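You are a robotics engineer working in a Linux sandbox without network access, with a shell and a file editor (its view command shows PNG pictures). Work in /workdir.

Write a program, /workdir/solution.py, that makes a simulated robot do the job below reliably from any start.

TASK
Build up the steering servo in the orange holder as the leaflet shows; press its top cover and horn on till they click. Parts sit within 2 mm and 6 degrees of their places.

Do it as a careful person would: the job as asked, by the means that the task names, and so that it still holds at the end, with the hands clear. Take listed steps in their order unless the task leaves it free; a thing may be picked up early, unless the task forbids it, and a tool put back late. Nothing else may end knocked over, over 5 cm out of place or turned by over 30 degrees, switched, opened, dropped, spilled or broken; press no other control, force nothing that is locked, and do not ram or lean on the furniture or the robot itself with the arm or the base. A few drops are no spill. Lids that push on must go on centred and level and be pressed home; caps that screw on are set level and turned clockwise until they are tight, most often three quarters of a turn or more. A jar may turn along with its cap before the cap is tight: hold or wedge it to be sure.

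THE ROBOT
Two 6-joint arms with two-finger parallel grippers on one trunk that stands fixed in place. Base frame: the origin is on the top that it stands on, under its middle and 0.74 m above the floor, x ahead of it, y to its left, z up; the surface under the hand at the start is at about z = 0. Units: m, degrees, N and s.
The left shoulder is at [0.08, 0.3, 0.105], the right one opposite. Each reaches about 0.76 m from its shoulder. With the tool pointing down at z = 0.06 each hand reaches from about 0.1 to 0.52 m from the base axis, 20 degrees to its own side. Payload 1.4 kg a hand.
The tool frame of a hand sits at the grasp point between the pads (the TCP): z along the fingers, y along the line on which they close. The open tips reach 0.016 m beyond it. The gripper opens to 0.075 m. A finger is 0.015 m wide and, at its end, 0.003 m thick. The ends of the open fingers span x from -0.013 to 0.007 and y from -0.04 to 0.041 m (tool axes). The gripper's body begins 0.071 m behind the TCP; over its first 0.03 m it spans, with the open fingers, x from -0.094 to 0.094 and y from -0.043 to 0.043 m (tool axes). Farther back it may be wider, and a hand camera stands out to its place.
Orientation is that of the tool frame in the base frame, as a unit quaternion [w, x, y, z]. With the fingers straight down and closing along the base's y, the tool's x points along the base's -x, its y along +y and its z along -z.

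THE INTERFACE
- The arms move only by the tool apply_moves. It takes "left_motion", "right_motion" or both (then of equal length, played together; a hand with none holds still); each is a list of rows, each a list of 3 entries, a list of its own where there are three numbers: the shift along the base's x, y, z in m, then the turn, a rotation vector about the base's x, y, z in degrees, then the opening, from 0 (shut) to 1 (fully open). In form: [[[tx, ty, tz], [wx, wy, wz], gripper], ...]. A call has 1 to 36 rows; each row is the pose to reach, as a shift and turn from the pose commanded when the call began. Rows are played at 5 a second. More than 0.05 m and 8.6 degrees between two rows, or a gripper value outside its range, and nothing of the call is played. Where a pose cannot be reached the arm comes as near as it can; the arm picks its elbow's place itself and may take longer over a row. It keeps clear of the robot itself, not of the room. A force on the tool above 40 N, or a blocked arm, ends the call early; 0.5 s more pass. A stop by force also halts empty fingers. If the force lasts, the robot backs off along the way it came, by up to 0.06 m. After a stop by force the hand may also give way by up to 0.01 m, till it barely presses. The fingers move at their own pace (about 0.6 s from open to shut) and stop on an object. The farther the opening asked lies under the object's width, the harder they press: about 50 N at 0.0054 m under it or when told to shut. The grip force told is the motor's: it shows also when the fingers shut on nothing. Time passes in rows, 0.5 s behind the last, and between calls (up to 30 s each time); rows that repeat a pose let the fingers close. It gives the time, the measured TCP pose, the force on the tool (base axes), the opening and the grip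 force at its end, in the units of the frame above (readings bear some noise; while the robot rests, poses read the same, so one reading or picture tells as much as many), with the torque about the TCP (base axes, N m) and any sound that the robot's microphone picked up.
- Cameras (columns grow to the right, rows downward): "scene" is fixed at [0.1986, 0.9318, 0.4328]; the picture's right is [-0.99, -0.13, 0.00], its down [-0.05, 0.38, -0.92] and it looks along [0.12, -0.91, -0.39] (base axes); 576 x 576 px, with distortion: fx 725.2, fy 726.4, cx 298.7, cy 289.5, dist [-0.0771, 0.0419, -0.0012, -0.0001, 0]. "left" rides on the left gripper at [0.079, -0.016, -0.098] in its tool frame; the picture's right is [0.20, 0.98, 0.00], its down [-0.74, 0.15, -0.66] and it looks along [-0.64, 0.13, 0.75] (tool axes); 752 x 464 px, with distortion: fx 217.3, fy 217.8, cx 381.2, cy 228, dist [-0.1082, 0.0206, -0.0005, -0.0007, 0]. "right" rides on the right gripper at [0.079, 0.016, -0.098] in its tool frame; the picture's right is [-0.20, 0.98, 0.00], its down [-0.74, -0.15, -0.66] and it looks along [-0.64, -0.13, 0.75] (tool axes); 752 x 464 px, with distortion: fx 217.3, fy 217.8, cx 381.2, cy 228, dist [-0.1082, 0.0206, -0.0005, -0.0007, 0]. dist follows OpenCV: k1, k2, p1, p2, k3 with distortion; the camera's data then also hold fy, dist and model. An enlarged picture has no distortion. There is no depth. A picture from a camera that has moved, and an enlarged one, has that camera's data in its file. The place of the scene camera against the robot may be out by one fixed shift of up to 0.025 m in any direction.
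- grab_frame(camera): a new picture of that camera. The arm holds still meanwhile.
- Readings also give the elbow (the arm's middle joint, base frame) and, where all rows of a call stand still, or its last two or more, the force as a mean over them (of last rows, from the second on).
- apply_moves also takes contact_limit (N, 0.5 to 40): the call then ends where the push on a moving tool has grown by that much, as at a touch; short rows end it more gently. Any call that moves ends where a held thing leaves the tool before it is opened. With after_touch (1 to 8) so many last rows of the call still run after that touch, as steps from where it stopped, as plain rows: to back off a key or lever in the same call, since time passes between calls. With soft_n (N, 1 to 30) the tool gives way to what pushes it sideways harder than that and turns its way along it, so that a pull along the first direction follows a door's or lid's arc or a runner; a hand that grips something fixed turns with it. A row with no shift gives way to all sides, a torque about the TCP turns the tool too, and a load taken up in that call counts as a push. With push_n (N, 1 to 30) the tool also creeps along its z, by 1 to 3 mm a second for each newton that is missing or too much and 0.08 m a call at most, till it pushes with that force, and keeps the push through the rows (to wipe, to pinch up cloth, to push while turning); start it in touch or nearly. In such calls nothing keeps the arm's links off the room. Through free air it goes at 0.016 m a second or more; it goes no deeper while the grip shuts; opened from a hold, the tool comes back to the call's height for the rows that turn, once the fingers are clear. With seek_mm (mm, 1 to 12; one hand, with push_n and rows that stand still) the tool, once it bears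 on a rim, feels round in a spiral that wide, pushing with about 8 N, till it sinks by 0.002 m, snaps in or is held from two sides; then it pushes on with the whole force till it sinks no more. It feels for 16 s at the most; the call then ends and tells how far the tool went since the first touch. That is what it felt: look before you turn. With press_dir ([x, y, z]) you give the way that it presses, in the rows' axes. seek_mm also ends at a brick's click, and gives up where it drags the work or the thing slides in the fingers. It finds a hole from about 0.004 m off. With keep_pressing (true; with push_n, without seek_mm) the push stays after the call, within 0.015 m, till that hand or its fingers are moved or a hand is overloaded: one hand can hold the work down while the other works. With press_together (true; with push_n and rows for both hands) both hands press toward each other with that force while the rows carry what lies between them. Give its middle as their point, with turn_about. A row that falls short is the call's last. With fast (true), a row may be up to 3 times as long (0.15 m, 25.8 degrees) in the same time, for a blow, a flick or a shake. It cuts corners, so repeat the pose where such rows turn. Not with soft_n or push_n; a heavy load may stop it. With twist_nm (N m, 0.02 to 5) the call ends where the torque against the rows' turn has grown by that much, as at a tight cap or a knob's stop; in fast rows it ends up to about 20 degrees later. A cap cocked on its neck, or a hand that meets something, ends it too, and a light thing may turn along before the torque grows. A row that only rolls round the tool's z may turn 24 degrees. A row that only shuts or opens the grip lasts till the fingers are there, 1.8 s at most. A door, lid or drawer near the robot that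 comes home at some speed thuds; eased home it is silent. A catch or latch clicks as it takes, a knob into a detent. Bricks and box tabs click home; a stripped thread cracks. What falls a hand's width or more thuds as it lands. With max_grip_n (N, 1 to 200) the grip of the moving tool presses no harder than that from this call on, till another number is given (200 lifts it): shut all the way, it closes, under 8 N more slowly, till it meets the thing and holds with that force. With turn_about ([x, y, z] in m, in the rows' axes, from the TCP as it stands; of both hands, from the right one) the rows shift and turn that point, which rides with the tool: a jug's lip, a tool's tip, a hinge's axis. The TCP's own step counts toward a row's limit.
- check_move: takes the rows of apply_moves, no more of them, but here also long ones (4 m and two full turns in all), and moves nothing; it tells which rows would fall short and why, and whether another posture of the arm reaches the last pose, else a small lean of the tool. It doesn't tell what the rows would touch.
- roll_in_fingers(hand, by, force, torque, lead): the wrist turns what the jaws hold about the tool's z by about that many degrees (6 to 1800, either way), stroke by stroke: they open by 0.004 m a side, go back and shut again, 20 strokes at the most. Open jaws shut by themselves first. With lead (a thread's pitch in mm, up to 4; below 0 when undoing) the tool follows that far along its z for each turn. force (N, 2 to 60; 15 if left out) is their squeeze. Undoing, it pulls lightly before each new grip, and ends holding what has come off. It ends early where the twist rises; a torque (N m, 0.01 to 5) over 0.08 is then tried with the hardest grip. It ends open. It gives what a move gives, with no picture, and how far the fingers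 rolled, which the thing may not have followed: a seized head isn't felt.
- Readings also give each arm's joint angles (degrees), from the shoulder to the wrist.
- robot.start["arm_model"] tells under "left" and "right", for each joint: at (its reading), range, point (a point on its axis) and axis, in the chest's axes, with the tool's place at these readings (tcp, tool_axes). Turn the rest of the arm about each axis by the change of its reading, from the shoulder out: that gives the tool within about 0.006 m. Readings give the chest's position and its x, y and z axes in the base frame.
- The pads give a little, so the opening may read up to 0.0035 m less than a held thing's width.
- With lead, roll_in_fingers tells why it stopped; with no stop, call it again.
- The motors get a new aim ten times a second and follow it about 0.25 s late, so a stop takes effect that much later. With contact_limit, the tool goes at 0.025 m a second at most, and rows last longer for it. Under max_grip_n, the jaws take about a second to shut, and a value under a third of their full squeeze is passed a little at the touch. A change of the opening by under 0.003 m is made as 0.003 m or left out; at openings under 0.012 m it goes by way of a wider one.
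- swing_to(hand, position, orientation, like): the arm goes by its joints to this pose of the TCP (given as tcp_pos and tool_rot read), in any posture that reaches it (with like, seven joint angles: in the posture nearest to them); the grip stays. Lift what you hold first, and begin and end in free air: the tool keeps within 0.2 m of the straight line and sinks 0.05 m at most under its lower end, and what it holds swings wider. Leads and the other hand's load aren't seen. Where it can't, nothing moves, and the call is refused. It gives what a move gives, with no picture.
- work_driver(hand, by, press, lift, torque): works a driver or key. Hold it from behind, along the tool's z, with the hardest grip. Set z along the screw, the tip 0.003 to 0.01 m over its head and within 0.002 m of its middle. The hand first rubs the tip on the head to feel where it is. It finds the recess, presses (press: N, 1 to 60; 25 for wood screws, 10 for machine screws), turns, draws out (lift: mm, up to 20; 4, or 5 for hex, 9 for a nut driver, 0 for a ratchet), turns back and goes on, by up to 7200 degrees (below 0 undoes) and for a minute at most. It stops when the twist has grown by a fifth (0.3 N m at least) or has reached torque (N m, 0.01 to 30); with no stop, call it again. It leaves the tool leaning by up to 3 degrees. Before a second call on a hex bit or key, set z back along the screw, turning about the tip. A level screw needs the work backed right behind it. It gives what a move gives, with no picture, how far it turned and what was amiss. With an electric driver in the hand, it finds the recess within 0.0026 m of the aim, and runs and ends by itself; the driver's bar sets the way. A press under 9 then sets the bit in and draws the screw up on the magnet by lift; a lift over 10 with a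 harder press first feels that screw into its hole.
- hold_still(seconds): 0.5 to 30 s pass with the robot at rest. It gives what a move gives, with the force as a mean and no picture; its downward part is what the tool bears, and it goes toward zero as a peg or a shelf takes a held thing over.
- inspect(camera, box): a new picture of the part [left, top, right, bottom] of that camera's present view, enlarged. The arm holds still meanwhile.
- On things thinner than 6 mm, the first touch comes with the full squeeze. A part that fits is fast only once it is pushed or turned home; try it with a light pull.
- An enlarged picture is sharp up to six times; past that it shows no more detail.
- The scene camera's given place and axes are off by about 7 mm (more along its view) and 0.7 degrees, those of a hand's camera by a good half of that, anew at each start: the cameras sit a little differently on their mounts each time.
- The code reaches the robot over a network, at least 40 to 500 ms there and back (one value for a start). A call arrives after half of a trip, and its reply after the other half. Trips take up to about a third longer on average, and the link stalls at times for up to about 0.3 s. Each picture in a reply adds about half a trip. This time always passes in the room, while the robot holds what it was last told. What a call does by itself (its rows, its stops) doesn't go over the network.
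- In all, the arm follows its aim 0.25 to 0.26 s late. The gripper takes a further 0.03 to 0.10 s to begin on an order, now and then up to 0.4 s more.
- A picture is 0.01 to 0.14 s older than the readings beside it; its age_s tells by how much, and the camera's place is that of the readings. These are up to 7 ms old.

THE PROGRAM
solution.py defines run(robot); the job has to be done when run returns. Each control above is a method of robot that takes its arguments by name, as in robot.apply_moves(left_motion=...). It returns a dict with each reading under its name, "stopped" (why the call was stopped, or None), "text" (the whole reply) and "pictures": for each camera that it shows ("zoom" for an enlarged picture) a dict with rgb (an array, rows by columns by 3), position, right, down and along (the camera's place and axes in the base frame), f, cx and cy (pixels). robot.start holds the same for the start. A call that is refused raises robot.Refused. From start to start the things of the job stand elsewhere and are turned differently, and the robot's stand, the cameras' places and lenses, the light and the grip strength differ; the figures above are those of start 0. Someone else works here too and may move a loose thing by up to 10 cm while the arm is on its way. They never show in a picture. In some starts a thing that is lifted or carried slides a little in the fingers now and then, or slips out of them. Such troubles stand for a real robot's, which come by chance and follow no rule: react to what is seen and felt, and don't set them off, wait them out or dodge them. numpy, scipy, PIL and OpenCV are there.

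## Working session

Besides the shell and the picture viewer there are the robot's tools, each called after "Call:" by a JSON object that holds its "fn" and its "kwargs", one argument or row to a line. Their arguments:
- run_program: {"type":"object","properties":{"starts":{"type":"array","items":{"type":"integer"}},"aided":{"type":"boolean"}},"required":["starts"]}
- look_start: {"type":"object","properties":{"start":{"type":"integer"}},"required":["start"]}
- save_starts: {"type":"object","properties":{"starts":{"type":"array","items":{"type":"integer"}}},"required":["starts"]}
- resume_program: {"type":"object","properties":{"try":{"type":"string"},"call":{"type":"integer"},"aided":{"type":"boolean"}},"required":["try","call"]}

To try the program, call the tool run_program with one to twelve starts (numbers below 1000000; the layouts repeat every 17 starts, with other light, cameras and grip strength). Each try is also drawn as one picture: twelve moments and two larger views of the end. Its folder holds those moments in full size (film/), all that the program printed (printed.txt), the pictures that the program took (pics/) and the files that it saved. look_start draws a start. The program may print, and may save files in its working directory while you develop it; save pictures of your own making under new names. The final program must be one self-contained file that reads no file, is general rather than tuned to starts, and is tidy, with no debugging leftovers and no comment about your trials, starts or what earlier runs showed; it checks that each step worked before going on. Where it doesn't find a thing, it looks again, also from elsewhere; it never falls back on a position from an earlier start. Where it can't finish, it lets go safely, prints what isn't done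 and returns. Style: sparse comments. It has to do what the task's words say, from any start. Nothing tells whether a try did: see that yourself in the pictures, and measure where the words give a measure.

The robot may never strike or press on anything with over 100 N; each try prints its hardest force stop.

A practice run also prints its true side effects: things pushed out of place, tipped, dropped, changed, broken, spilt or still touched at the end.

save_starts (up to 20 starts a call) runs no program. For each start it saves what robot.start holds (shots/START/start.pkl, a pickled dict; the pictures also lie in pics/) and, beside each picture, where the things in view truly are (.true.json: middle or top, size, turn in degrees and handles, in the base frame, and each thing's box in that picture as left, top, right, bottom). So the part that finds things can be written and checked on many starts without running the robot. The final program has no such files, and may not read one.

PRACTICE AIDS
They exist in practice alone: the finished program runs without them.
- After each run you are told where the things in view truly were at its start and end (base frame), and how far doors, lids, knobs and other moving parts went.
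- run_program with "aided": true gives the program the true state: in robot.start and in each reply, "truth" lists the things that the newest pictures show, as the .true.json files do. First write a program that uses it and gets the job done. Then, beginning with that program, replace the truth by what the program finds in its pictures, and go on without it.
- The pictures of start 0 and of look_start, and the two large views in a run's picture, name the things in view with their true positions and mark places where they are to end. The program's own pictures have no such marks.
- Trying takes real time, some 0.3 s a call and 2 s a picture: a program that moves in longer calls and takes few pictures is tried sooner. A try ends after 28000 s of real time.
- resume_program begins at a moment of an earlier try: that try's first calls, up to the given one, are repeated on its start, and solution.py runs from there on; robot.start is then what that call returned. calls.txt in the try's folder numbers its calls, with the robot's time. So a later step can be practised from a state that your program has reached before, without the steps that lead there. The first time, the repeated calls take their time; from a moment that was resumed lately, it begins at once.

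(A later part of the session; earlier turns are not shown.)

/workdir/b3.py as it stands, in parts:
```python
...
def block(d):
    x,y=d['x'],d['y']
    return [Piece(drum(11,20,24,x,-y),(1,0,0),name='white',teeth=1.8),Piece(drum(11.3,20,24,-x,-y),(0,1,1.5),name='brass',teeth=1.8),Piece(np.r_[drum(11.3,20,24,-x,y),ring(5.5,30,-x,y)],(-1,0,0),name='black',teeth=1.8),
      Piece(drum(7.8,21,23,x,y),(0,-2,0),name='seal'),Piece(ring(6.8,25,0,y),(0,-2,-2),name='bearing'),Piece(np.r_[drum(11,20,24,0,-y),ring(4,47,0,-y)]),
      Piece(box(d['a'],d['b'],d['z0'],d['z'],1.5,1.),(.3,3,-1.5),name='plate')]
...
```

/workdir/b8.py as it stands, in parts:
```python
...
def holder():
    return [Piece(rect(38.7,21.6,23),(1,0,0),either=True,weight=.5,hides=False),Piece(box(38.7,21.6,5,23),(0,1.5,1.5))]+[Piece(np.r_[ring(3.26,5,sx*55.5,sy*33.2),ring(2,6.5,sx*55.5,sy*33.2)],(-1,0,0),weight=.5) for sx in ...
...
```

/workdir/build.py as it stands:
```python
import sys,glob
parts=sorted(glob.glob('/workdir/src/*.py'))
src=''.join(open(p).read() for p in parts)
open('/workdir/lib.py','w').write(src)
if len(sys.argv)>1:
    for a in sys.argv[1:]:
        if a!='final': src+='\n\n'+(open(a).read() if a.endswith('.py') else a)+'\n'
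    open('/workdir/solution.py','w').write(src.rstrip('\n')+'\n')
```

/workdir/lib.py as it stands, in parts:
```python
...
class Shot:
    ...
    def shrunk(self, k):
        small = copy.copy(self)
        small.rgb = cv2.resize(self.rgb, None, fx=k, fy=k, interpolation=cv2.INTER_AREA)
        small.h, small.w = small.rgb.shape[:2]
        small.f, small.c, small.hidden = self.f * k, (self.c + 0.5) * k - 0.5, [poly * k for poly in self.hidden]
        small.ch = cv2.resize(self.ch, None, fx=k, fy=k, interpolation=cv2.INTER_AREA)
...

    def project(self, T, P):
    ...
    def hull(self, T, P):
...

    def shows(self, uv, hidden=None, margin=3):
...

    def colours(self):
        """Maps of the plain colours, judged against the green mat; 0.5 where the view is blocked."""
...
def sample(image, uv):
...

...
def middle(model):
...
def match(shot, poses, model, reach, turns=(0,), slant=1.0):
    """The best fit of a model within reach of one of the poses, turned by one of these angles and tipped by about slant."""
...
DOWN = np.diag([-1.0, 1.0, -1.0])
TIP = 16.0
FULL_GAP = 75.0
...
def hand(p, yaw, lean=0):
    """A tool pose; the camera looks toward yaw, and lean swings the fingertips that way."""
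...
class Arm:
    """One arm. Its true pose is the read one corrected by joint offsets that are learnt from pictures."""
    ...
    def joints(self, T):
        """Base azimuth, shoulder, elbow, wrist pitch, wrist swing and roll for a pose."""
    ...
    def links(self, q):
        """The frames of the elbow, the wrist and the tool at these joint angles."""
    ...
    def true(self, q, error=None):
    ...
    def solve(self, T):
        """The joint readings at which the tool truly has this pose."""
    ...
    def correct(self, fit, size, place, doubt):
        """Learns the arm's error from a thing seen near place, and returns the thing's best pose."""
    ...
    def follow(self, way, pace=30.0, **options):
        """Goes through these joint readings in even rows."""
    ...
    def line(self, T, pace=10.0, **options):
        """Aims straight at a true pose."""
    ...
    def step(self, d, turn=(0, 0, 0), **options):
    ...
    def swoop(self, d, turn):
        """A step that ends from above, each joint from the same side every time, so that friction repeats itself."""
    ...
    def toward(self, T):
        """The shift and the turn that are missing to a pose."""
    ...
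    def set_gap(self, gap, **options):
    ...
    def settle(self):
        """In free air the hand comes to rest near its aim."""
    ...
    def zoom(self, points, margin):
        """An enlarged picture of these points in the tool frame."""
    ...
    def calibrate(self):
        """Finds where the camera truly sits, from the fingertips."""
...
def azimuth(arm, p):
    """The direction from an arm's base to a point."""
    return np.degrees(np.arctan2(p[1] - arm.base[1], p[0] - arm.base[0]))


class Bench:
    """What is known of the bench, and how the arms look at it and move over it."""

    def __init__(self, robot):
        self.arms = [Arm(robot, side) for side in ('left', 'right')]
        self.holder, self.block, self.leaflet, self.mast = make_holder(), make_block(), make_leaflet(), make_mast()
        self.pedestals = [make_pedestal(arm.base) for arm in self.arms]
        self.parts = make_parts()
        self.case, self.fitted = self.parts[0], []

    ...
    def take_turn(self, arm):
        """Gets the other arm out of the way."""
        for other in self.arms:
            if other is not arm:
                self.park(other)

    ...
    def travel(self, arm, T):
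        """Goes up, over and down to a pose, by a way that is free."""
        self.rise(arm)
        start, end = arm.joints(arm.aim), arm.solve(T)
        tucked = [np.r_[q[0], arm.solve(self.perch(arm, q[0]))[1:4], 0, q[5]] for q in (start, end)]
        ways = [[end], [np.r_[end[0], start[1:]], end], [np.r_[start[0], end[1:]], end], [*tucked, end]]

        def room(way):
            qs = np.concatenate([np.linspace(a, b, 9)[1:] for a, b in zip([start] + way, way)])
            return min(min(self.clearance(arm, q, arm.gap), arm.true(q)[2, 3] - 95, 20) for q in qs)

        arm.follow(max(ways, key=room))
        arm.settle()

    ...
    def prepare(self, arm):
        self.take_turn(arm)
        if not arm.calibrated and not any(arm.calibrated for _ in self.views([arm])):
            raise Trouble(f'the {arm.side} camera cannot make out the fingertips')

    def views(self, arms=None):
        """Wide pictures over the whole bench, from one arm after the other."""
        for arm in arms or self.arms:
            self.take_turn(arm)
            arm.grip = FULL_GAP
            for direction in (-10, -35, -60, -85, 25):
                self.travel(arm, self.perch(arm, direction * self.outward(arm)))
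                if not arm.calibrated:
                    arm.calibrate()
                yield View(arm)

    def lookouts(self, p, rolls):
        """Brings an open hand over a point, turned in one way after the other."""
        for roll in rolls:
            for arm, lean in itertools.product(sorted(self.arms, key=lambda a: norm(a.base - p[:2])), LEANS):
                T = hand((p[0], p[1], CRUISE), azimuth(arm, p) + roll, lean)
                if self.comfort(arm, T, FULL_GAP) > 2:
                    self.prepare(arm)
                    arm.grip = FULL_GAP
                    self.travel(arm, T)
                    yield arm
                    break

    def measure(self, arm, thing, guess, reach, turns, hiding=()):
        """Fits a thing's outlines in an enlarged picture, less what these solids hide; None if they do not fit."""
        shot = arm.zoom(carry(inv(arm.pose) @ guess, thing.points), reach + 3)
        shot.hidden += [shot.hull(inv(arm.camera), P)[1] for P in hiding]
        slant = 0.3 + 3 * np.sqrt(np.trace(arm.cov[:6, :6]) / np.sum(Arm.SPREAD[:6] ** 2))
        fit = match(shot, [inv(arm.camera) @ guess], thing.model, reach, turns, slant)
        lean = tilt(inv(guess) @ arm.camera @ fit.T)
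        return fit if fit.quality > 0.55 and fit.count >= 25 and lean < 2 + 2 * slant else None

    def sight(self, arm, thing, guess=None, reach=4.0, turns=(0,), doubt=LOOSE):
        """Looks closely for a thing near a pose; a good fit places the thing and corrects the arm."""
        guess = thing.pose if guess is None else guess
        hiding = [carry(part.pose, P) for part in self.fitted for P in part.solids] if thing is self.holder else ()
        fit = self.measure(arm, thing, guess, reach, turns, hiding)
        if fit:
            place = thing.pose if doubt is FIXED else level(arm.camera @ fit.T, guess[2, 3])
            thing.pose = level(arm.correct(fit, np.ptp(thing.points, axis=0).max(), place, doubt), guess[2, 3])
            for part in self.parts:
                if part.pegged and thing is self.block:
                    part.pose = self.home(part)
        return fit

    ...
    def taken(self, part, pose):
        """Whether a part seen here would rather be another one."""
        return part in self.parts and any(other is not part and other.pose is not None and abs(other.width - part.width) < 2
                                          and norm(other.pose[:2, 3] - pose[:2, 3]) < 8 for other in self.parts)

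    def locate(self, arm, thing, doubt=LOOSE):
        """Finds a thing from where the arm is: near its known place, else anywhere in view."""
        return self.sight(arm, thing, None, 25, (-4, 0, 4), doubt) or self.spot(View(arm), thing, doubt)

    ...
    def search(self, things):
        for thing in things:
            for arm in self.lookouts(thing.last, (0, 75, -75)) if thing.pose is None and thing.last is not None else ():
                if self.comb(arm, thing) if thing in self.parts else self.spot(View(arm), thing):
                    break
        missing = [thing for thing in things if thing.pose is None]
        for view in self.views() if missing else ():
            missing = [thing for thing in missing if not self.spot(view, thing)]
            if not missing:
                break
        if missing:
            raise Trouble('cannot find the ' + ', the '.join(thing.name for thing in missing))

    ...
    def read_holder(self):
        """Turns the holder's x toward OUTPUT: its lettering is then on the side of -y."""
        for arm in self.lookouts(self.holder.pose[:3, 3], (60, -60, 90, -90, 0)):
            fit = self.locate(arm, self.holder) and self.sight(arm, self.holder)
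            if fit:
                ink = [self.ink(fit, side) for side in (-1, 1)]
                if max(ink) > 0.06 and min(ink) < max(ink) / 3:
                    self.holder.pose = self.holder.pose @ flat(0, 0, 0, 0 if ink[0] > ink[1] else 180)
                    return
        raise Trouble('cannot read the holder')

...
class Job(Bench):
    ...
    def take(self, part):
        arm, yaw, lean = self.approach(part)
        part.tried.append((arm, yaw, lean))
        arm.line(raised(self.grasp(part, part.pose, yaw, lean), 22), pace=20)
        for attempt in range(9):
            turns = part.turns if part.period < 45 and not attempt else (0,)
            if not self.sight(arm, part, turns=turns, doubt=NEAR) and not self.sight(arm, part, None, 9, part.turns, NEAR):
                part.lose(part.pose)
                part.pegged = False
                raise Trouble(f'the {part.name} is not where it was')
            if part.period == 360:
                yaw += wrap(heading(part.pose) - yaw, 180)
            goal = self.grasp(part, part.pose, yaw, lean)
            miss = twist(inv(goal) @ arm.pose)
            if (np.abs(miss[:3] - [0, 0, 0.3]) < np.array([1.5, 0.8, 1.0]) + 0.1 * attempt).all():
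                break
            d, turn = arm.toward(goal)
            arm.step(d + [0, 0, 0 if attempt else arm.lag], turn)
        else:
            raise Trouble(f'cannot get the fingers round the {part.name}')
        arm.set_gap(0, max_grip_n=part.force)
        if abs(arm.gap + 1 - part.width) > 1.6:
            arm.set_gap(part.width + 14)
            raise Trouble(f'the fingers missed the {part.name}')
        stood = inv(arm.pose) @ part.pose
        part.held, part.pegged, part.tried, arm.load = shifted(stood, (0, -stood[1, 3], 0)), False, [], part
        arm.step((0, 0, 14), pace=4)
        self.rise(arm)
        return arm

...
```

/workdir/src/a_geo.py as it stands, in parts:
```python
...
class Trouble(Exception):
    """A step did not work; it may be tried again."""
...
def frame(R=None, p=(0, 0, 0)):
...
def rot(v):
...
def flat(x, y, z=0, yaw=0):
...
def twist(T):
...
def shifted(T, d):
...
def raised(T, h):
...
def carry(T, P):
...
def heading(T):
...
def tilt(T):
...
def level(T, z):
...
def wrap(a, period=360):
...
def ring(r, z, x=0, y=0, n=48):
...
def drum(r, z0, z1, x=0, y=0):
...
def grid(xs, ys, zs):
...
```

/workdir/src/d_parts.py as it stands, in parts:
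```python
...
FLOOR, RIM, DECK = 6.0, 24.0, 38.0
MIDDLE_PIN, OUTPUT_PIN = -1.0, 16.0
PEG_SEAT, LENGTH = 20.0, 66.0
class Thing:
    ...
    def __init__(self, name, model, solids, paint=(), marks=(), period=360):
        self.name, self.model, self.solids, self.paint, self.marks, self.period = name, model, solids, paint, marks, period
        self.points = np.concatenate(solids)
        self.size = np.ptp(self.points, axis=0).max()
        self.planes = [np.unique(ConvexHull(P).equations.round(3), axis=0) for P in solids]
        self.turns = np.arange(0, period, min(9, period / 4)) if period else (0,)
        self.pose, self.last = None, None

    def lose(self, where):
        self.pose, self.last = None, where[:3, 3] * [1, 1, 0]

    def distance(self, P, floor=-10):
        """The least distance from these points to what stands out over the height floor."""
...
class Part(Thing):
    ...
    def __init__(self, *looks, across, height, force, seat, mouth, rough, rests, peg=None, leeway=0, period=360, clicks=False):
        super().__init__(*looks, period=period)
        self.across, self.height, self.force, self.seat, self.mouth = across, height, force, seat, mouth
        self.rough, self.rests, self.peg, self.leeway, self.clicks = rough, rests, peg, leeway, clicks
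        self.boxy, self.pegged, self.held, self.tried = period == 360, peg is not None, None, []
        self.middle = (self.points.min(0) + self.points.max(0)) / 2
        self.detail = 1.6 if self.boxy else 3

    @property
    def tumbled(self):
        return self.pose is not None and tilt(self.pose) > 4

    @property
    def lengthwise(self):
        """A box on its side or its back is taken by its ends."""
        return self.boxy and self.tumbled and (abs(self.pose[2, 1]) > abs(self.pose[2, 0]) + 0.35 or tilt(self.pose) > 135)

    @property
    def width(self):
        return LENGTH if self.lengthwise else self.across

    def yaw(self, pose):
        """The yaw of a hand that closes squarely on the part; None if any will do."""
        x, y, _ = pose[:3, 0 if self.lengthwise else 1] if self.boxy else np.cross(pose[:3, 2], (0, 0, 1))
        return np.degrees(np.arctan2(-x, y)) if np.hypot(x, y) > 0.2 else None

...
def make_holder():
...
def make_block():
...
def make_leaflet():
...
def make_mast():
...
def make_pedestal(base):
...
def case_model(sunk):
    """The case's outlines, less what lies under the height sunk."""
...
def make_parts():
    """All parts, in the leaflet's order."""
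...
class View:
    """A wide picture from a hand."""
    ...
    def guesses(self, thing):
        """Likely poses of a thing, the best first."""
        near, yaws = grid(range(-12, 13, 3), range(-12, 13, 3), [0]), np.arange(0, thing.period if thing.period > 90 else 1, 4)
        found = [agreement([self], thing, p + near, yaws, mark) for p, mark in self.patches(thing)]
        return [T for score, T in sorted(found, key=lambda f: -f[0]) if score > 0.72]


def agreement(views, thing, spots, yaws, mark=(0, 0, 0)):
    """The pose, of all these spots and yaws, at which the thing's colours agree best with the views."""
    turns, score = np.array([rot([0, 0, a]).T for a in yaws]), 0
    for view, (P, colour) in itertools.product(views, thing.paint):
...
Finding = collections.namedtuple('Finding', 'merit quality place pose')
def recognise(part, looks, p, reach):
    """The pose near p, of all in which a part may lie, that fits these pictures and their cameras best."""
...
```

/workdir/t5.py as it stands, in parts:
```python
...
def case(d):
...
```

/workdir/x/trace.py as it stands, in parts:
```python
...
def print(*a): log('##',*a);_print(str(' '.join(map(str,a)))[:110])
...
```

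```bash
cd /workdir && python3 - <<'E'
import re
p='src/d_parts.py';s=open(p).read()
s=s.replace('''    def lose(self, where):
        self.pose, self.last = None, where[:3, 3] * [1, 1, 0]
''','''    @property
    def tumbled(self):
        return self.pose is not None and tilt(self.pose) > 4

    def lose(self, where):
        self.pose, self.last, self.pegged = None, where[:3, 3] * [1, 1, 0], False
''')
s=s.replace("self.pose, self.last = None, None\n","self.pose, self.last, self.pegged = None, None, False\n")
s=s.replace('''    @property
    def tumbled(self):
        return self.pose is not None and tilt(self.pose) > 4

    @property
    def lengthwise''','''    @property
    def lengthwise''')
s=s.replace('''    def yaw(self, pose):
        """The yaw''','''    def bottom(self, pose):
        return carry(pose, self.points)[:, 2].min()

    def yaw(self, pose):
        """The yaw''')
s=s.replace('''        return [T for score, T in sorted(found, key=lambda f: -f[0]) if score > 0.72]
''','''        return [T for score, T in sorted(found, key=lambda f: -f[0]) if score > 0.72]

    def cover(self, spots, P):
        """For each spot, the share of these points round it at which something hides the mat."""
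        return (sample(self.colours['other'], self.shot.project(inv(self.camera), spots[:, None] + P)) > 0.9).mean(1)
''')
open(p,'w').write(s)
E
cat > src/e_bench.py <<'E'
# ---------------------------------------------------------------- finding things and getting about

CRUISE = 135.0
LEANS = (0, 8, 16, 24, 32, 40)
FIXED, NEAR, LOOSE = (0.02, 0.02, 0.02, 0.01, 0.01, 0.01), (3, 3, 0.2, 0.1, 0.1, 5), (60, 60, 0.4, 0.2, 0.2, 30)
BODY = np.r_[grid((-80, -35, 10), (-66, -22, 22, 66), (-45, -70)), grid((-80, -35, 10, 55), (-43, 0, 43), (-71, -101)),
             grid([95], (-35, 0, 35), [-84]), grid((60, 105), (-35, 0, 35), (-100, -135)),
             ring(45, -130, -44, n=8), ring(45, -200, -44, n=8)]


def finger_points(gap):
    """Points on the outside of the fingers, in the tool frame."""
    z = np.r_[np.arange(TIP, 0, -4), np.arange(0, -41, -8)]
    far, thick = -3.3 - 1.25 * (TIP - z), np.interp(-z, (-TIP, 0, 40), (3, 6, 30))
    finger = np.concatenate([np.c_[7 + (far - 7) * t, gap / 2 + thick * u, z] for t in (0, 0.5, 1) for u in (0, 1 - t / 2)])
    return np.r_[finger, finger * [1, -1, 1]]


def azimuth(arm, p):
    """The direction from an arm's base to a point."""
    return np.degrees(np.arctan2(p[1] - arm.base[1], p[0] - arm.base[0]))


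def column(arm, T, top=CRUISE):
    """Poses from T up to the height top, leaning outward only as far as the arm needs."""
    inward, enough = rot([0, 0, azimuth(arm, T[:3, 3])])[:, 1], min(arm.slack(T), 6) - 1
    poses = []
    for p in np.linspace(T[:3, 3], np.maximum(T[:3, 3], (-1e4, -1e4, top)), 4):
        leaning = (frame(rot(-inward * lean) @ T[:3, :3], p) for lean in range(0, 31, 3))
        poses.append(next((P for P in leaning if arm.slack(P) > enough), frame(T[:3, :3], p)))
    return poses


class Bench:
    """What is known of the bench, and how the arms look at it and move over it."""

    def __init__(self, robot):
        self.arms = [Arm(robot, side) for side in ('left', 'right')]
        self.holder, self.block, self.leaflet, self.mast = make_holder(), make_block(), make_leaflet(), make_mast()
        self.fixtures = [self.leaflet, self.mast] + [make_pedestal(arm.base) for arm in self.arms]
        self.parts = make_parts()
        self.case, self.fitted = self.parts[0], []

    @property
    def things(self):
        return [t for t in [self.holder, self.block] + self.fixtures + self.parts if t.pose is not None]

    def seat(self, part):
        if part is self.case:
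            return raised(self.holder.pose, FLOOR)
        return self.case.pose @ flat(part.seat[0], 0, part.seat[1])

    def home(self, part):
        return self.block.pose @ flat(*part.peg, PEG_SEAT)

    def support(self, p):
        """The height of what lies under a point."""
        tops = [(self.case, (33, 16), FLOOR + DECK)] * bool(self.fitted) + [(self.holder, (62, 40), FLOOR), (self.block, (80, 50), 12.0)]
        return next((top for thing, half, top in tops
                     if thing.pose is not None and (np.abs(carry(inv(thing.pose), p)[:2]) < half).all()), 0.0)

    def perch(self, arm, direction):
        return hand(carry(flat(*arm.base, 0, direction), (180, 0, 175)), direction, 10)

    def outward(self, arm):
        return 1 if arm.side == 'left' else -1

    def park(self, arm):
        T = self.perch(arm, 15 * self.outward(arm))
        if norm(T[:3, 3] - arm.pose[:3, 3]) > 20:
            self.travel(arm, T)

    def take_turn(self, arm):
        """Gets the other arm out of the way."""
        for other in self.arms:
            if other is not arm:
                self.park(other)

    def clearance(self, arm, q, gap, spare=(), floor=-10):
        """The least distance from the arm at these joint readings to the mat and to all but the spared things."""
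        (elbow, wrist, _), T = arm.links(q), arm.true(q)
        P = np.r_[finger_points(gap), BODY]
        if arm.load and arm.load not in spare:
            P = np.r_[P, carry(arm.load.held, arm.load.points[::4])]
        P, forearm = carry(T, P), np.linspace(elbow[:3, 3], wrist[:3, 3], 6)
        gaps = [carry(T, BODY)[:, 2].min() - 4]
        for thing in self.things:
            if thing in (self.leaflet, self.mast):
                gaps += [thing.distance(P) - 6, thing.distance(forearm) - 45]
            elif thing not in spare and thing is not arm.load:
                gaps.append(thing.distance(P, floor))
        return min(gaps)

    def comfort(self, arm, T, gap, spare=(), floor=-10, lift=25):
        """The least margin, of the joints and to other things, at a pose and on the way up from it, which is straight at first."""
        slack = 2 * min(arm.slack(T), arm.slack(raised(T, lift))) - 6
        if slack < 0:
            return slack - 10
        poses = [T] + column(arm, raised(T, lift))[::3]
        return min(slack, 12, 2 * arm.slack(poses[-1]) - 2, *(self.clearance(arm, arm.solve(P), gap, spare, floor) for P in poses))

    def room(self, arm, way, steps):
        """The least clearance, and the least height of the hand, along a way through these joint readings."""
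        qs = np.concatenate([np.linspace(a, b, steps + 1)[1:] for a, b in zip(way, way[1:])])
        return min(self.clearance(arm, q, arm.gap) for q in qs), min(arm.true(q)[2, 3] for q in qs)

    def rise(self, arm, top=CRUISE):
        if arm.pose[2, 3] < top - 10:
            arm.follow([arm.solve(T) for T in column(arm, arm.moved((0, 0, arm.lag), (0, 0, 0)), top)[1:]], pace=20)

    def travel(self, arm, T):
        """Goes up, over and down to a pose, by a way that is free."""
        self.rise(arm)
        start, end = arm.joints(arm.aim), arm.solve(T)
        tucked = [np.r_[q[0], arm.solve(self.perch(arm, q[0]))[1:4], 0, q[5]] for q in (start, end)]
        ways = [[end], [np.r_[end[0], start[1:]], end], [np.r_[start[0], end[1:]], end], [*tucked, end]]
        arm.follow(max(ways, key=lambda way: min(20, *np.subtract(self.room(arm, [start] + way, 8), (0, 95)))))
        arm.settle()

    def ferry(self, arm, T):
        """Carries the load to a pose by the lowest way that is free."""
        under = arm.pose[2, 3] - arm.load.bottom(arm.pose @ arm.load.held)
        for top in under + np.array([50, 70, 90]):
            clearance, height = self.room(arm, [arm.solve(column(arm, arm.pose, top)[-1]), arm.solve(T)], 24)
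            if clearance > 12 and height > under + 40:
                self.rise(arm, top)
                arm.follow([arm.solve(T)], pace=20)
                return arm.settle()
        self.travel(arm, column(arm, T)[-1])
        arm.line(T, pace=15)

    def prepare(self, arm):
        self.take_turn(arm)
        if not arm.calibrated and not any(arm.calibrated for _ in self.views([arm])):
            raise Trouble(f'the {arm.side} camera cannot make out the fingertips')

    def views(self, arms=None):
        """Wide pictures over the whole bench, from one arm after the other."""
        for arm in arms or self.arms:
            self.take_turn(arm)
            arm.grip = FULL_GAP
            for direction in (-10, -35, -60, -85, 25):
                T = self.perch(arm, direction * self.outward(arm))
                if self.clearance(arm, arm.solve(T), FULL_GAP) > 15:
                    self.travel(arm, T)
                    if not arm.calibrated:
                        arm.calibrate()
                    yield View(arm)

    def lookouts(self, p, rolls, leans=LEANS):
        """Brings an open hand over a point, turned in one way after the other."""
        for roll in rolls:
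            for arm, lean in itertools.product(sorted(self.arms, key=lambda a: norm(a.base - p[:2])), leans):
                T = hand((p[0], p[1], CRUISE), azimuth(arm, p) + roll, lean)
                if self.comfort(arm, T, FULL_GAP, lift=0) > 2:
                    self.prepare(arm)
                    arm.grip = FULL_GAP
                    self.travel(arm, T)
                    yield arm
                    break

    def measure(self, arm, thing, guess, reach, turns, hiding=()):
        """Fits a thing's outlines in an enlarged picture, less what these solids hide; None if they do not fit."""
        shot = arm.zoom(carry(inv(arm.pose) @ guess, thing.points), reach + 3)
        shot.hidden += [shot.hull(inv(arm.camera), P)[1] for P in hiding]
        slant = 0.3 + 3 * np.sqrt(np.trace(arm.cov[:6, :6]) / np.sum(Arm.SPREAD[:6] ** 2))
        fit = match(shot, [inv(arm.camera) @ guess], thing.model, reach, turns, slant)
        lean = tilt(inv(guess) @ arm.camera @ fit.T)
        return fit if fit.quality > 0.55 and fit.count >= 25 and lean < 2 + 2 * slant else None

    def sight(self, arm, thing, guess=None, reach=4.0, turns=(0,), doubt=LOOSE):
        """Looks closely for a thing near a pose; a good fit places the thing and corrects the arm."""
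        if thing.tumbled:
            return self.track(arm, thing, min(reach + 2, 14))
        guess = thing.pose if guess is None else guess
        hiding = [carry(part.pose, P) for part in self.fitted for P in part.solids] if thing is self.holder else ()
        fit = self.measure(arm, thing, guess, reach, turns, hiding)
        if fit:
            place = thing.pose if doubt is FIXED else level(arm.camera @ fit.T, guess[2, 3])
            thing.pose = level(arm.correct(fit, thing.size, place, doubt), guess[2, 3])
            for part in self.parts:
                if part.pegged and thing is self.block:
                    part.pose = self.home(part)
        return fit

    def screened(self, view, p):
        """Whether a point lies in or behind something that stands on the bench for good."""
        ray = np.linspace(view.camera[:3, 3], p, 60)
        return any(thing.pose is not None and thing.distance(ray) < 0 for thing in self.fixtures)

    def taken(self, part, pose):
        """Whether a part seen here would rather be another one."""
        return part in self.parts and any(other is not part and other.pose is not None and abs(other.across - part.across) < 2
                                          and (np.abs(other.pose[:3, 3] - pose[:3, 3]) < (8, 8, 4 if other in self.fitted else 40)).all()
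                                          for other in self.parts)

    def spot(self, view, thing, doubt=LOOSE):
        """Looks closely at what could be the thing, standing upright, in a wide picture."""
        for guess in view.guesses(thing)[:3]:
            if self.screened(view, guess[:3, 3]) or self.taken(thing, guess):
                continue
            if doubt is FIXED:
                guess = flat(*guess[:3, 3], heading(thing.pose))
            turns = thing.turns if thing in self.parts else np.arange(-8, 9, 4)
            if self.sight(view.arm, thing, guess, 20, turns, doubt):
                return True
        return False

    def locate(self, arm, thing, doubt=LOOSE):
        """Finds a thing from where the arm is: near its known place, else anywhere in view."""
        return self.sight(arm, thing, None, 25, (-4, 0, 4), doubt) or not thing.tumbled and self.spot(View(arm), thing, doubt)

    def orient(self, arm, p):
        """Corrects the arm by the holder and the block, if they are near a point."""
        for thing, doubt in ((self.holder, FIXED), (self.block, LOOSE)):
            if thing.pose is not None and norm(thing.pose[:2, 3] - p[:2]) < 150:
                self.locate(arm, thing, doubt)

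    def seated(self, arm, part, seat):
        """Whether a part is seen to sit on its seat."""
        top = part.seat[1] + part.points[:, 2].max()
        shaft = [carry(self.case.pose, drum(4.3, top, part.mouth, OUTPUT_PIN))] if DECK + 25 < top < part.mouth > DECK + 30 else []
        fit = self.measure(arm, part, seat, 6, part.turns if part.period < 45 else (0,), shaft)
        if not fit:
            return False
        seen = arm.camera @ fit.T
        ray = seen[:3, 3] - arm.camera[:3, 3]
        miss, ray = seen[:3, 3] - seat[:3, 3], ray / norm(ray)
        miss -= ray * (miss[:2] @ ray[:2]) / (ray[:2] @ ray[:2] + 0.05)
        if norm(miss[:2]) > 2 or miss[2] > 2.5:
            return False
        part.pose = level(seen, FLOOR) if part is self.case else seat
        return True

    def peek(self, arm, part, p):
        """A coarse picture of a spot, less the other loose parts, with its camera."""
        shot, T = arm.zoom(carry(inv(arm.pose), [p]), part.size / 2 + 28), inv(arm.camera)
        for other in self.parts:
            if other is not part and other.pose is not None and other not in self.fitted and norm(other.pose[:2, 3] - p[:2]) < 70:
                shot.hidden += [shot.hull(T @ other.pose, P)[1] for P in other.solids]
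        return shot.shrunk(min(1, part.detail * norm(carry(T, p)) / shot.f[0])), arm.camera

    def track(self, arm, part, reach):
        """Looks closely for a part that lies askew."""
        shot, camera = self.peek(arm, part, carry(part.pose, part.middle))
        fit = match(shot, [inv(camera) @ part.pose], part.rough, reach, slant=4)
        if fit.quality > 0.5 and fit.count >= 15:
            part.pose = arm.correct(fit, 5, part.pose, (2, 2, 2, 4, 4, 4))
            return fit

    def examine(self, part, p):
        """What is seen of a part near a point from three sides."""
        looks = []
        for arm in self.lookouts(p, (0, 80, -80), LEANS[2:]):
            self.orient(arm, p)
            looks.append(self.peek(arm, part, p))
        return recognise(part, looks, recognise(part, looks, p, 20).place, 5) if looks else Finding(0, 0, p, None)

    def lay(self, part, finding):
        """The pose of a part that was found, made level and put on what lies under it if it nearly is."""
        R = finding.pose[:3, :3]
        if not part.period and tilt(R) > 90:
            R = R @ rot([180, 0, 0])
        if tilt(R) < 9:
            R = rot([0, 0, heading(R)])
        pose = frame(R, finding.place - R @ part.middle)
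        over = part.bottom(pose) - self.support(finding.place)
        return raised(pose, -over if over < 7 else 0)

    def comb(self, arm, part, count):
        """Looks for a lost part on its seat, on its peg and at so many of the spots round about where the mat is hidden."""
        self.orient(arm, part.last)
        if not part.clicks and norm(self.seat(part)[:2, 3] - part.last[:2]) < 40 and self.seated(arm, part, self.seat(part)):
            return True
        if part.peg and norm(self.home(part)[:2, 3] - part.last[:2]) < 40 and self.sight(arm, part, self.home(part), 4, part.turns, NEAR):
            part.pegged = True
            return True
        view, spots = View(arm), part.last + sorted(grid(range(-280, 281, 28), range(-280, 281, 28), [0]), key=norm)
        spots[:, 2] = [self.support(p) + part.middle[2] for p in spots]
        spots = spots[view.cover(spots, grid(range(-12, 13, 3), range(-12, 13, 3), [0])) > 0.05]
        spots = itertools.islice((p for p in spots if not self.screened(view, p)), count)
        findings = [f for p in spots for f in [recognise(part, [self.peek(arm, part, p)], p, 20)] if not self.taken(part, f.pose)]
        for _ in range(3):
            best = max(findings, key=lambda f: f.merit, default=None)
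            if best is None or best.quality < 0.55:
                break
            findings = [f for f in findings if norm(f.place[:2] - best.place[:2]) > 15]
            found = self.examine(part, best.place)
            if found.quality > (0.68 if count < 50 else 0.58) and not self.taken(part, found.pose):
                part.pose = self.lay(part, found)
                return True
        return False

    def search(self, things):
        for thing in things:
            if thing.pose is None and thing.last is not None:
                for arm, count in zip(self.lookouts(thing.last, (0, 75, -75)), (14, 40, 70)):
                    if self.comb(arm, thing, count) if thing in self.parts else self.spot(View(arm), thing):
                        break
        missing = [thing for thing in things if thing.pose is None]
        for view in self.views() if missing else ():
            missing = [thing for thing in missing if not self.spot(view, thing)]
            if not missing:
                break
        if missing:
            raise Trouble('cannot find the ' + ', the '.join(thing.name for thing in missing))

    def survey(self):
        for arm in self.arms:
            arm.grip = FULL_GAP
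            arm.follow([arm.solve(self.perch(arm, arm.joints(arm.read)[0]))])
        seen = []
        for view in self.views():
            seen.append(view)
            for thing in (self.holder, self.block):
                if thing.pose is None:
                    self.spot(view, thing)
            if len(seen) >= 5 and self.holder.pose is not None:
                break
        _, T = agreement(seen, self.leaflet, grid(range(250, 851, 15), range(-510, 511, 15), [0]), np.arange(-180, 1, 5))
        _, self.leaflet.pose = agreement(seen, self.leaflet, T[:3, 3] + grid(range(-30, 31, 3), range(-30, 31, 3), [0]),
                                         heading(T) + np.arange(-8, 9))
        self.search([self.holder, self.block] + [part for part in self.parts if not part.peg])
        self.read_holder()

    def read_holder(self):
        """Turns the holder's x toward OUTPUT: its lettering is then on the side of -y."""
        for arm in self.lookouts(self.holder.pose[:3, 3], (60, -60, 90, -90, 0)):
            fit = self.locate(arm, self.holder) and self.sight(arm, self.holder)
            if fit:
                ink = [self.ink(fit, side) for side in (-1, 1)]
                if max(ink) > 0.06 and min(ink) < max(ink) / 3:
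                    self.holder.pose = self.holder.pose @ flat(0, 0, 0, 0 if ink[0] > ink[1] else 180)
                    return
        raise Trouble('cannot read the holder')

    def ink(self, fit, side):
        uv = fit.shot.project(fit.T, grid(np.arange(-35, 35, 0.25), side * np.arange(27, 35, 0.25), [FLOOR]))
        strip = sample(fit.shot.ch, uv.reshape(280, -1, 2))[..., 0]
        marks = cv2.morphologyEx(strip, cv2.MORPH_BLACKHAT, np.ones((9, 9))) > 0.15
        return np.mean(marks.ravel() & fit.shot.shows(uv))


E
cat > src/f_job.py <<'E'
# ---------------------------------------------------------------- the job

PAD = np.array([2.0, 0.0, 13.0])
PROBES = ((0, 0), (0, 0), (-1, 0), (1, 0), (-2, 0), (2, 0), (0, 0.8), (0, -0.8), (-3, 0), (3, 0))
STEEP_LEANS = range(-36, 45, 8)
TRIES = 12


def righting(held):
    """The lean of the hand that makes its load most upright, and the tilt that is left."""
    wanted = np.degrees(np.arctan2(-held[0, 2], -held[2, 2]))
    lean = np.clip(wanted, STEEP_LEANS[0], STEEP_LEANS[-1])
    return lean, abs(wanted - lean)


class Job(Bench):

    def grasp(self, part, pose, yaw, lean):
        """The tool pose that holds a part lying at this pose, with the fingertips off what is under it."""
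        T = hand(carry(pose, (0, 0, part.height)), yaw, lean) @ frame(None, -PAD)
        floor = part.bottom(pose) - (6 if part.pegged else 0)
        return raised(T, max(floor - carry(T, finger_points(0))[:, 2].min(), -2 if tilt(pose) > 4 else 0))

    def best_seating(self, arm, part, held):
        """The margin and the pose of the best way to turn a held part on its seat."""
        seat, facing = self.seat(part), heading(inv(held) @ frame(DOWN))
        if part.period >= 45:
            turns = np.arange(0, 360, part.period)
        else:
            turns = [a - facing for a in range(0, 360, 15) if abs(wrap(a, 180)) <= part.leeway]
        options = []
        for a in turns:
            pose = seat @ flat(0, 0, 0, a)
            margin = self.comfort(arm, pose @ inv(held), part.across + 7, [part, self.holder] + self.fitted, lift=part.stroke + 18)
            options.append((margin - 0.02 * abs(wrap(a + facing, 180)) - 0.5 * (abs(wrap(a + facing)) > 90), pose))
        return max(options, key=lambda o: o[0])

    def plan(self, part, pose):
        """The rating, arm, yaw and lean of the best grasp; below zero the part cannot go straight to its seat."""
        floor, square, askew, options = part.bottom(pose), part.yaw(pose), tilt(pose) > 4, []
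        spare = [part] + (self.fitted if floor > DECK - 3 else [])
        for arm, lean in itertools.product(self.arms, STEEP_LEANS if askew else LEANS):
            ahead = azimuth(arm, pose[:3, 3])
            for yaws in [ahead + np.arange(-105, 106, 15)] if square is None else [[square], [square + 180]]:
                take, yaw = max((self.comfort(arm, self.grasp(part, pose, a, lean), part.opening, spare, floor)
                                 - 0.005 * abs(wrap(a - ahead)), a) for a in yaws)
                held = inv(self.grasp(part, pose, yaw, lean)) @ pose
                if take <= -4:
                    rating = take - 400
                elif askew:
                    rating = 4 * min(take, 3) - 100 - 0.5 * righting(held)[1] - 0.05 * abs(lean - righting(held)[0]) - 0.02 * abs(lean)
                else:
                    put = self.best_seating(arm, part, held)[0]
                    rating = (take - 200 if take <= 0 else take - 100 if put <= 1 else 20 + min(take, put) + 0.1 * (take + put)) - 0.2 * lean
                failures = sum(a is arm and abs(wrap(y - yaw)) < 20 and abs(b - lean) < 10 for a, y, b in part.tried)
                options.append((rating - (arm is not self.arms[0]) - 6 * failures, arm, yaw, lean))
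        return max(options, key=lambda o: o[0])

    def approach(self, part):
        """Brings an open hand over a part, and follows if that has been moved."""
        for _ in range(5):
            rating, arm, yaw, lean = self.plan(part, part.pose)
            if rating < -390:
                part.lose(part.pose)
                raise Trouble(f'the {part.name} is out of reach')
            self.prepare(arm)
            arm.grip, before, base = part.opening, part.pose, self.block if part.pegged else part
            self.travel(arm, column(arm, self.grasp(part, part.pose, yaw, lean))[-1])
            if not self.locate(arm, base):
                base.lose(base.pose)
                raise Trouble(f'the {base.name} is not where it was')
            moved = twist(inv(before) @ part.pose)
            if norm(moved[:3]) < 8 and (norm(moved[3:]) < 5 or not part.boxy):
                break
        return arm, yaw, lean

    def surround(self, arm, part, yaw, lean):
        """Gets the fingers round a part, looking at it after each step."""
        arm.line(raised(self.grasp(part, part.pose, yaw, lean), 34 if part.tumbled else 22), pace=20)
        for attempt in range(9):
            turns = part.turns if part.period < 45 and not attempt else (0,)
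            if not self.sight(arm, part, turns=turns, doubt=NEAR) and not self.sight(arm, part, None, 9, part.turns, NEAR):
                if part.tumbled and attempt:
                    return
                part.lose(part.pose)
                raise Trouble(f'the {part.name} is not where it was')
            if part.yaw(part.pose) is not None:
                yaw += wrap(part.yaw(part.pose) - yaw, 180)
            goal = self.grasp(part, part.pose, yaw, lean)
            miss = twist(inv(goal) @ arm.pose)
            if (np.abs(miss[:3] - [0, 0, 0.3]) < np.array([1.5, 0.8, 1.0]) + (0.25 if part.tumbled else 0.1) * attempt).all():
                return
            d, turn = arm.toward(goal)
            arm.step(d + [0, 0, 0 if attempt else arm.lag], turn)
        part.lose(part.pose)
        raise Trouble(f'cannot get the fingers round the {part.name}')

    def take(self, part):
        arm, yaw, lean = self.approach(part)
        self.surround(arm, part, yaw, lean)
        arm.set_gap(0, max_grip_n=part.force)
        if abs(arm.gap + 1 - part.width) > (3 if part.tumbled else 1.6):
            arm.set_gap(part.opening)
            part.lose(part.pose)
            raise Trouble(f'the fingers missed the {part.name}')
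        stood = inv(arm.pose) @ part.pose
        off_middle = carry(stood, (0, 0, part.height))[1]
        part.held, part.pegged, arm.load, arm.clicked = shifted(stood, (0, -off_middle, 0)), False, part, False
        arm.step((0, 0, 14), pace=4)
        return arm

    def check_load(self, arm):
        """Sees how the part sits in the fingers."""
        part, arm.load = arm.load, None
        shot = arm.zoom(carry(part.held, part.points), 6)
        arm.load = part
        fit = match(shot, [inv(arm.mount) @ part.held], part.model, 3, slant=3)
        if fit.quality < 0.7:
            grip = frame(None, PAD)
            tipped = [inv(arm.mount) @ grip @ frame(rot(v)) @ inv(grip) @ part.held
                      for v in grid((0, -10, 10) if part.width < 30 else [0], range(-24, 25, 8), [0])]
            other = match(shot, tipped, part.model, 8, part.turns if part.period <= 45 else (0,), 4)
            fit = other if other.quality > fit.quality + 0.08 else fit
        if fit.quality > 0.5:
            part.held = arm.mount @ fit.T
        return fit

    def gauge(self, arm, seat):
        """How far the load is from its seat."""
        if not self.sight(arm, self.holder, doubt=FIXED) and not self.locate(arm, self.holder, FIXED):
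            raise Trouble('cannot make out the holder')
        return (arm.pose @ arm.load.held)[:3, 3] - seat[:3, 3]

    def bring(self, arm, seat):
        """Takes the load to just above its guide."""
        part = arm.load
        self.ferry(arm, raised(seat, part.stroke + 20) @ inv(part.held))
        if not self.locate(arm, self.holder, FIXED):
            raise Trouble('cannot make out the holder')
        if part.period < 45:
            seat = flat(*seat[:3, 3], heading(arm.pose @ part.held))
        return seat

    def line_up(self, arm, seat):
        """Centres the load 3 mm over its guide."""
        part = arm.load
        hover = raised(seat, part.stroke + 3)
        for attempt in range(9):
            miss = self.gauge(arm, hover)
            if attempt and norm(miss[:2]) < 0.4 + 0.07 * attempt and -1.5 < miss[2] < 3:
                return
            d, turn = arm.toward(hover @ inv(part.held))
            arm.swoop(d * (0.7 if norm(miss[:2]) < 1 and abs(miss[2]) < 3 else 1), turn)
        raise Trouble(f'cannot line up the {part.name}')

    def lower(self, arm, seat):
        """Lowers the load till it, or the fingertips, bear lightly; False if it is stopped short."""
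        part, free = arm.load, arm.lag
        arm.step((0, 0, -10), pace=2)
        for _ in range(20):
            miss, push = self.gauge(arm, seat), arm.lag - free
            if miss[2] < 1.2 or part.clicks and arm.clicked:
                return True
            if push > 4.5:
                self.check_load(arm)
                tips = max(-carry(inv(part.held), finger_points(0))[:, 2].min(), 0)
                return (arm.pose @ part.held)[2, 3] - seat[2, 3] < max(tips + 3.5, 0 if part.clicks else 0.4 * part.stroke)
            sink = min(7, miss[2] + 4) - max(push, 0) + 1.5 * (push > 2.5)
            arm.step(np.r_[-miss[:2] * (1 if norm(miss[:2]) > 1 else 0.5), -sink], pace=2)
        return False

    def insert(self, arm, seat):
        """Threads the load on. The camera is least sure along its view, so a new try starts a little along that."""
        part = arm.load
        for probe in PROBES:
            self.check_load(arm)
            target = shifted(seat, rot([0, 0, heading(arm.pose @ frame(DOWN))]) @ np.r_[probe, 0])
            self.line_up(arm, target)
            if self.lower(arm, target):
                return True
            arm.step((0, 0, seat[2, 3] + part.stroke + 6 - (arm.pose @ part.held)[2, 3] + arm.lag), pace=5)
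        return False

    def press(self, arm):
        """Pushes the load down in small steps, keeping the hand from tipping, till it clicks."""
        touch, upright = arm.moved((0, 0, 0), (0, 0, 0)), arm.pose
        for most in (22, 30):
            while not arm.clicked and arm.force[2] < most and arm.lag < 1.8 * most:
                arm.step((0, 0, -3), arm.toward(upright)[1] * 0.7, pace=1.5)
            arm.line(touch, pace=4)
            if arm.clicked:
                return True
        return False

    def release(self, arm):
        if arm.lag > 2:
            arm.step((0, 0, arm.lag - 1.5), pace=5)
        arm.load = None
        arm.set_gap(arm.gap + 8)
        arm.step((0, 0, 25), pace=8)

    def check_seat(self, arm, part, seat):
        """Sees that a part that was let go sits on its seat."""
        if part is self.case:
            part.model = case_model(RIM - FLOOR + 1)
        for _ in range(3):
            if not self.sight(arm, self.holder, doubt=FIXED):
                self.locate(arm, self.holder, FIXED)
            if self.seated(arm, part, seat):
                return
            arm.grip = FULL_GAP
            arm.step((0, 0, 12))
        if not part.clicks:
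            part.lose(seat)
            raise Trouble(f'the {part.name} is not down on its seat')

    def free_spots(self, arm):
        """Poses on the bare mat at which the load can be set down as upright as may be, those between the arms first."""
        part, lean = arm.load, righting(arm.load.held)[0]
        things = [thing for thing in self.things if thing is not part]
        spots = [p for p in grid(range(160, 461, 30), range(-300, 301, 30), [0]) if min(t.distance(p[None]) for t in things) > 60]
        for p in sorted(spots, key=lambda p: norm(p - [260, 0, 0])):
            poses = [hand((0, 0, 0), yaw, lean) @ part.held for yaw in range(0, 360, 30)]
            poses = [shifted(T, p - [*carry(T, part.middle)[:2], part.bottom(T)]) for T in poses]
            clear = max(-carry(poses[0] @ inv(part.held), finger_points(0))[:, 2].min(), 0)
            margins = [self.comfort(arm, raised(T, clear) @ inv(part.held), part.width + 7, [part]) for T in poses]
            for i in np.argsort(margins)[::-1][:12 if part.boxy and not part.tumbled else 1]:
                if margins[i] > (-1 if part.tumbled else 4):
                    yield poses[i]

    def set_down(self, arm, spots):
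        """Puts the load down at the first of these spots that is seen to be bare."""
        part = arm.load
        for pose in itertools.islice(spots, 5):
            goal = pose @ inv(part.held)
            self.travel(arm, column(arm, goal)[-1])
            if View(arm).cover(pose[None, :3, 3] * [1, 1, 0], np.r_[ring(20, 0), ring(45, 0)])[0] < 0.1:
                self.orient(arm, pose[:3, 3])
                arm.line(raised(goal, 18), pace=15)
                free = arm.lag
                while arm.lag < free + 4 and arm.pose[2, 3] > goal[2, 3] - 25:
                    arm.step((0, 0, -3), pace=2)
                if part.tumbled:
                    part.lose(pose)
                else:
                    part.pose = level(pose, 0)
                self.release(arm)
                return
        raise Trouble(f'there is no room for the {part.name}')

    def mount(self, part):
        """Fits a part; False if it was only set down for a better grasp."""
        arm = next((arm for arm in self.arms if arm.load is part), None)
        if not arm:
            self.search([self.block] * part.pegged + [part])
            if not part.clicks and not part.tumbled and norm(part.pose[:3, 3] - self.seat(part)[:3, 3]) < 1:
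                return True
            arm = self.take(part)
        if part.tumbled:
            self.set_down(arm, self.free_spots(arm))
            return False
        margin, seat = self.best_seating(arm, part, part.held)
        if margin > -1:
            seat = self.bring(arm, seat)
            if self.insert(arm, seat) and (not part.clicks or self.press(arm)):
                part.pose = seat
                self.release(arm)
                self.check_seat(arm, part, seat)
                return True
            print(f'the {part.name} does not go home')
        self.set_down(arm, (pose for pose in self.free_spots(arm) if self.plan(part, level(pose, 0))[0] > 5))
        return False

    def back_off(self):
        for arm in self.arms:
            part = arm.load
            if part and arm.gap < part.width - 4:
                arm.grip, arm.load = part.width + 7, None
                part.lose(arm.pose @ part.held)
            self.rise(arm)

    def insist(self, step, *arguments):
        for attempt in range(TRIES):
            try:
                if attempt:
                    self.back_off()
                if step(*arguments) is not False:
                    return True
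            except Trouble as trouble:
                print(trouble)
        return False

    def build(self):
        if self.insist(self.survey):
            for part in self.parts:
                if not self.insist(self.mount, part):
                    break
                self.fitted.append(part)

    def unload(self):
        self.back_off()
        for arm in self.arms:
            if arm.load:
                self.set_down(arm, self.free_spots(arm))

    def leave(self):
        self.insist(self.unload)
        for arm in self.arms:
            self.insist(self.park, arm)


def run(robot):
    job = Job(robot)
    job.build()
    job.leave()
    missing = [part.name for part in job.parts if part not in job.fitted]
    print('Not done: ' + ', '.join(missing) if missing else 'The servo is built.')
E
python3 - <<'E'
p='/workdir/src/d_parts.py';s=open(p).read()
s=s.replace('''        self.detail = 1.6 if self.boxy else 3
''','''        self.detail, self.stroke = 1.6 if self.boxy else 3, mouth - seat[1]
''')
s=s.replace('''    def bottom(self, pose):''','''    @property
    def opening(self):
        return min(self.width + 14, FULL_GAP)

    def bottom(self, pose):''')
open(p,'w').write(s)
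p='/workdir/src/f_job.py';s=open(p).read()
s=s.replace('''        arm, yaw, lean = self.approach(part)
        self.surround''','''        arm, yaw, lean = self.approach(part)
        part.tried.append((arm, yaw, lean))
        self.surround''')
open(p,'w').write(s)
E
python3 build.py && python3 -c "import lib"; ls shots; ls runs/021_start16 | head; ls runs/021_start16/pics | head -30
```

```text
0
1
10
11
12
13
14
15
16
2
3
4
5
6
7
8
9
calls.txt
f001.pkl
f002.pkl
f003.pkl
f004.pkl
f005.pkl
f006.pkl
f007.pkl
f008.pkl
f009.pkl
000_left.json
000_left.png
000_right.json
000_right.png
000_scene.json
000_scene.png
006_zoom.json
006_zoom.png
007_left.json
007_left.png
008_zoom.json
008_zoom.png
009_zoom.json
009_zoom.png
011_left.json
011_left.png
014_left.json
014_left.png
016_left.json
016_left.png
019_left.json
019_left.png
022_left.json
022_left.png
023_zoom.json
023_zoom.png
025_left.json
025_left.png
026_zoom.json
026_zoom.png
```

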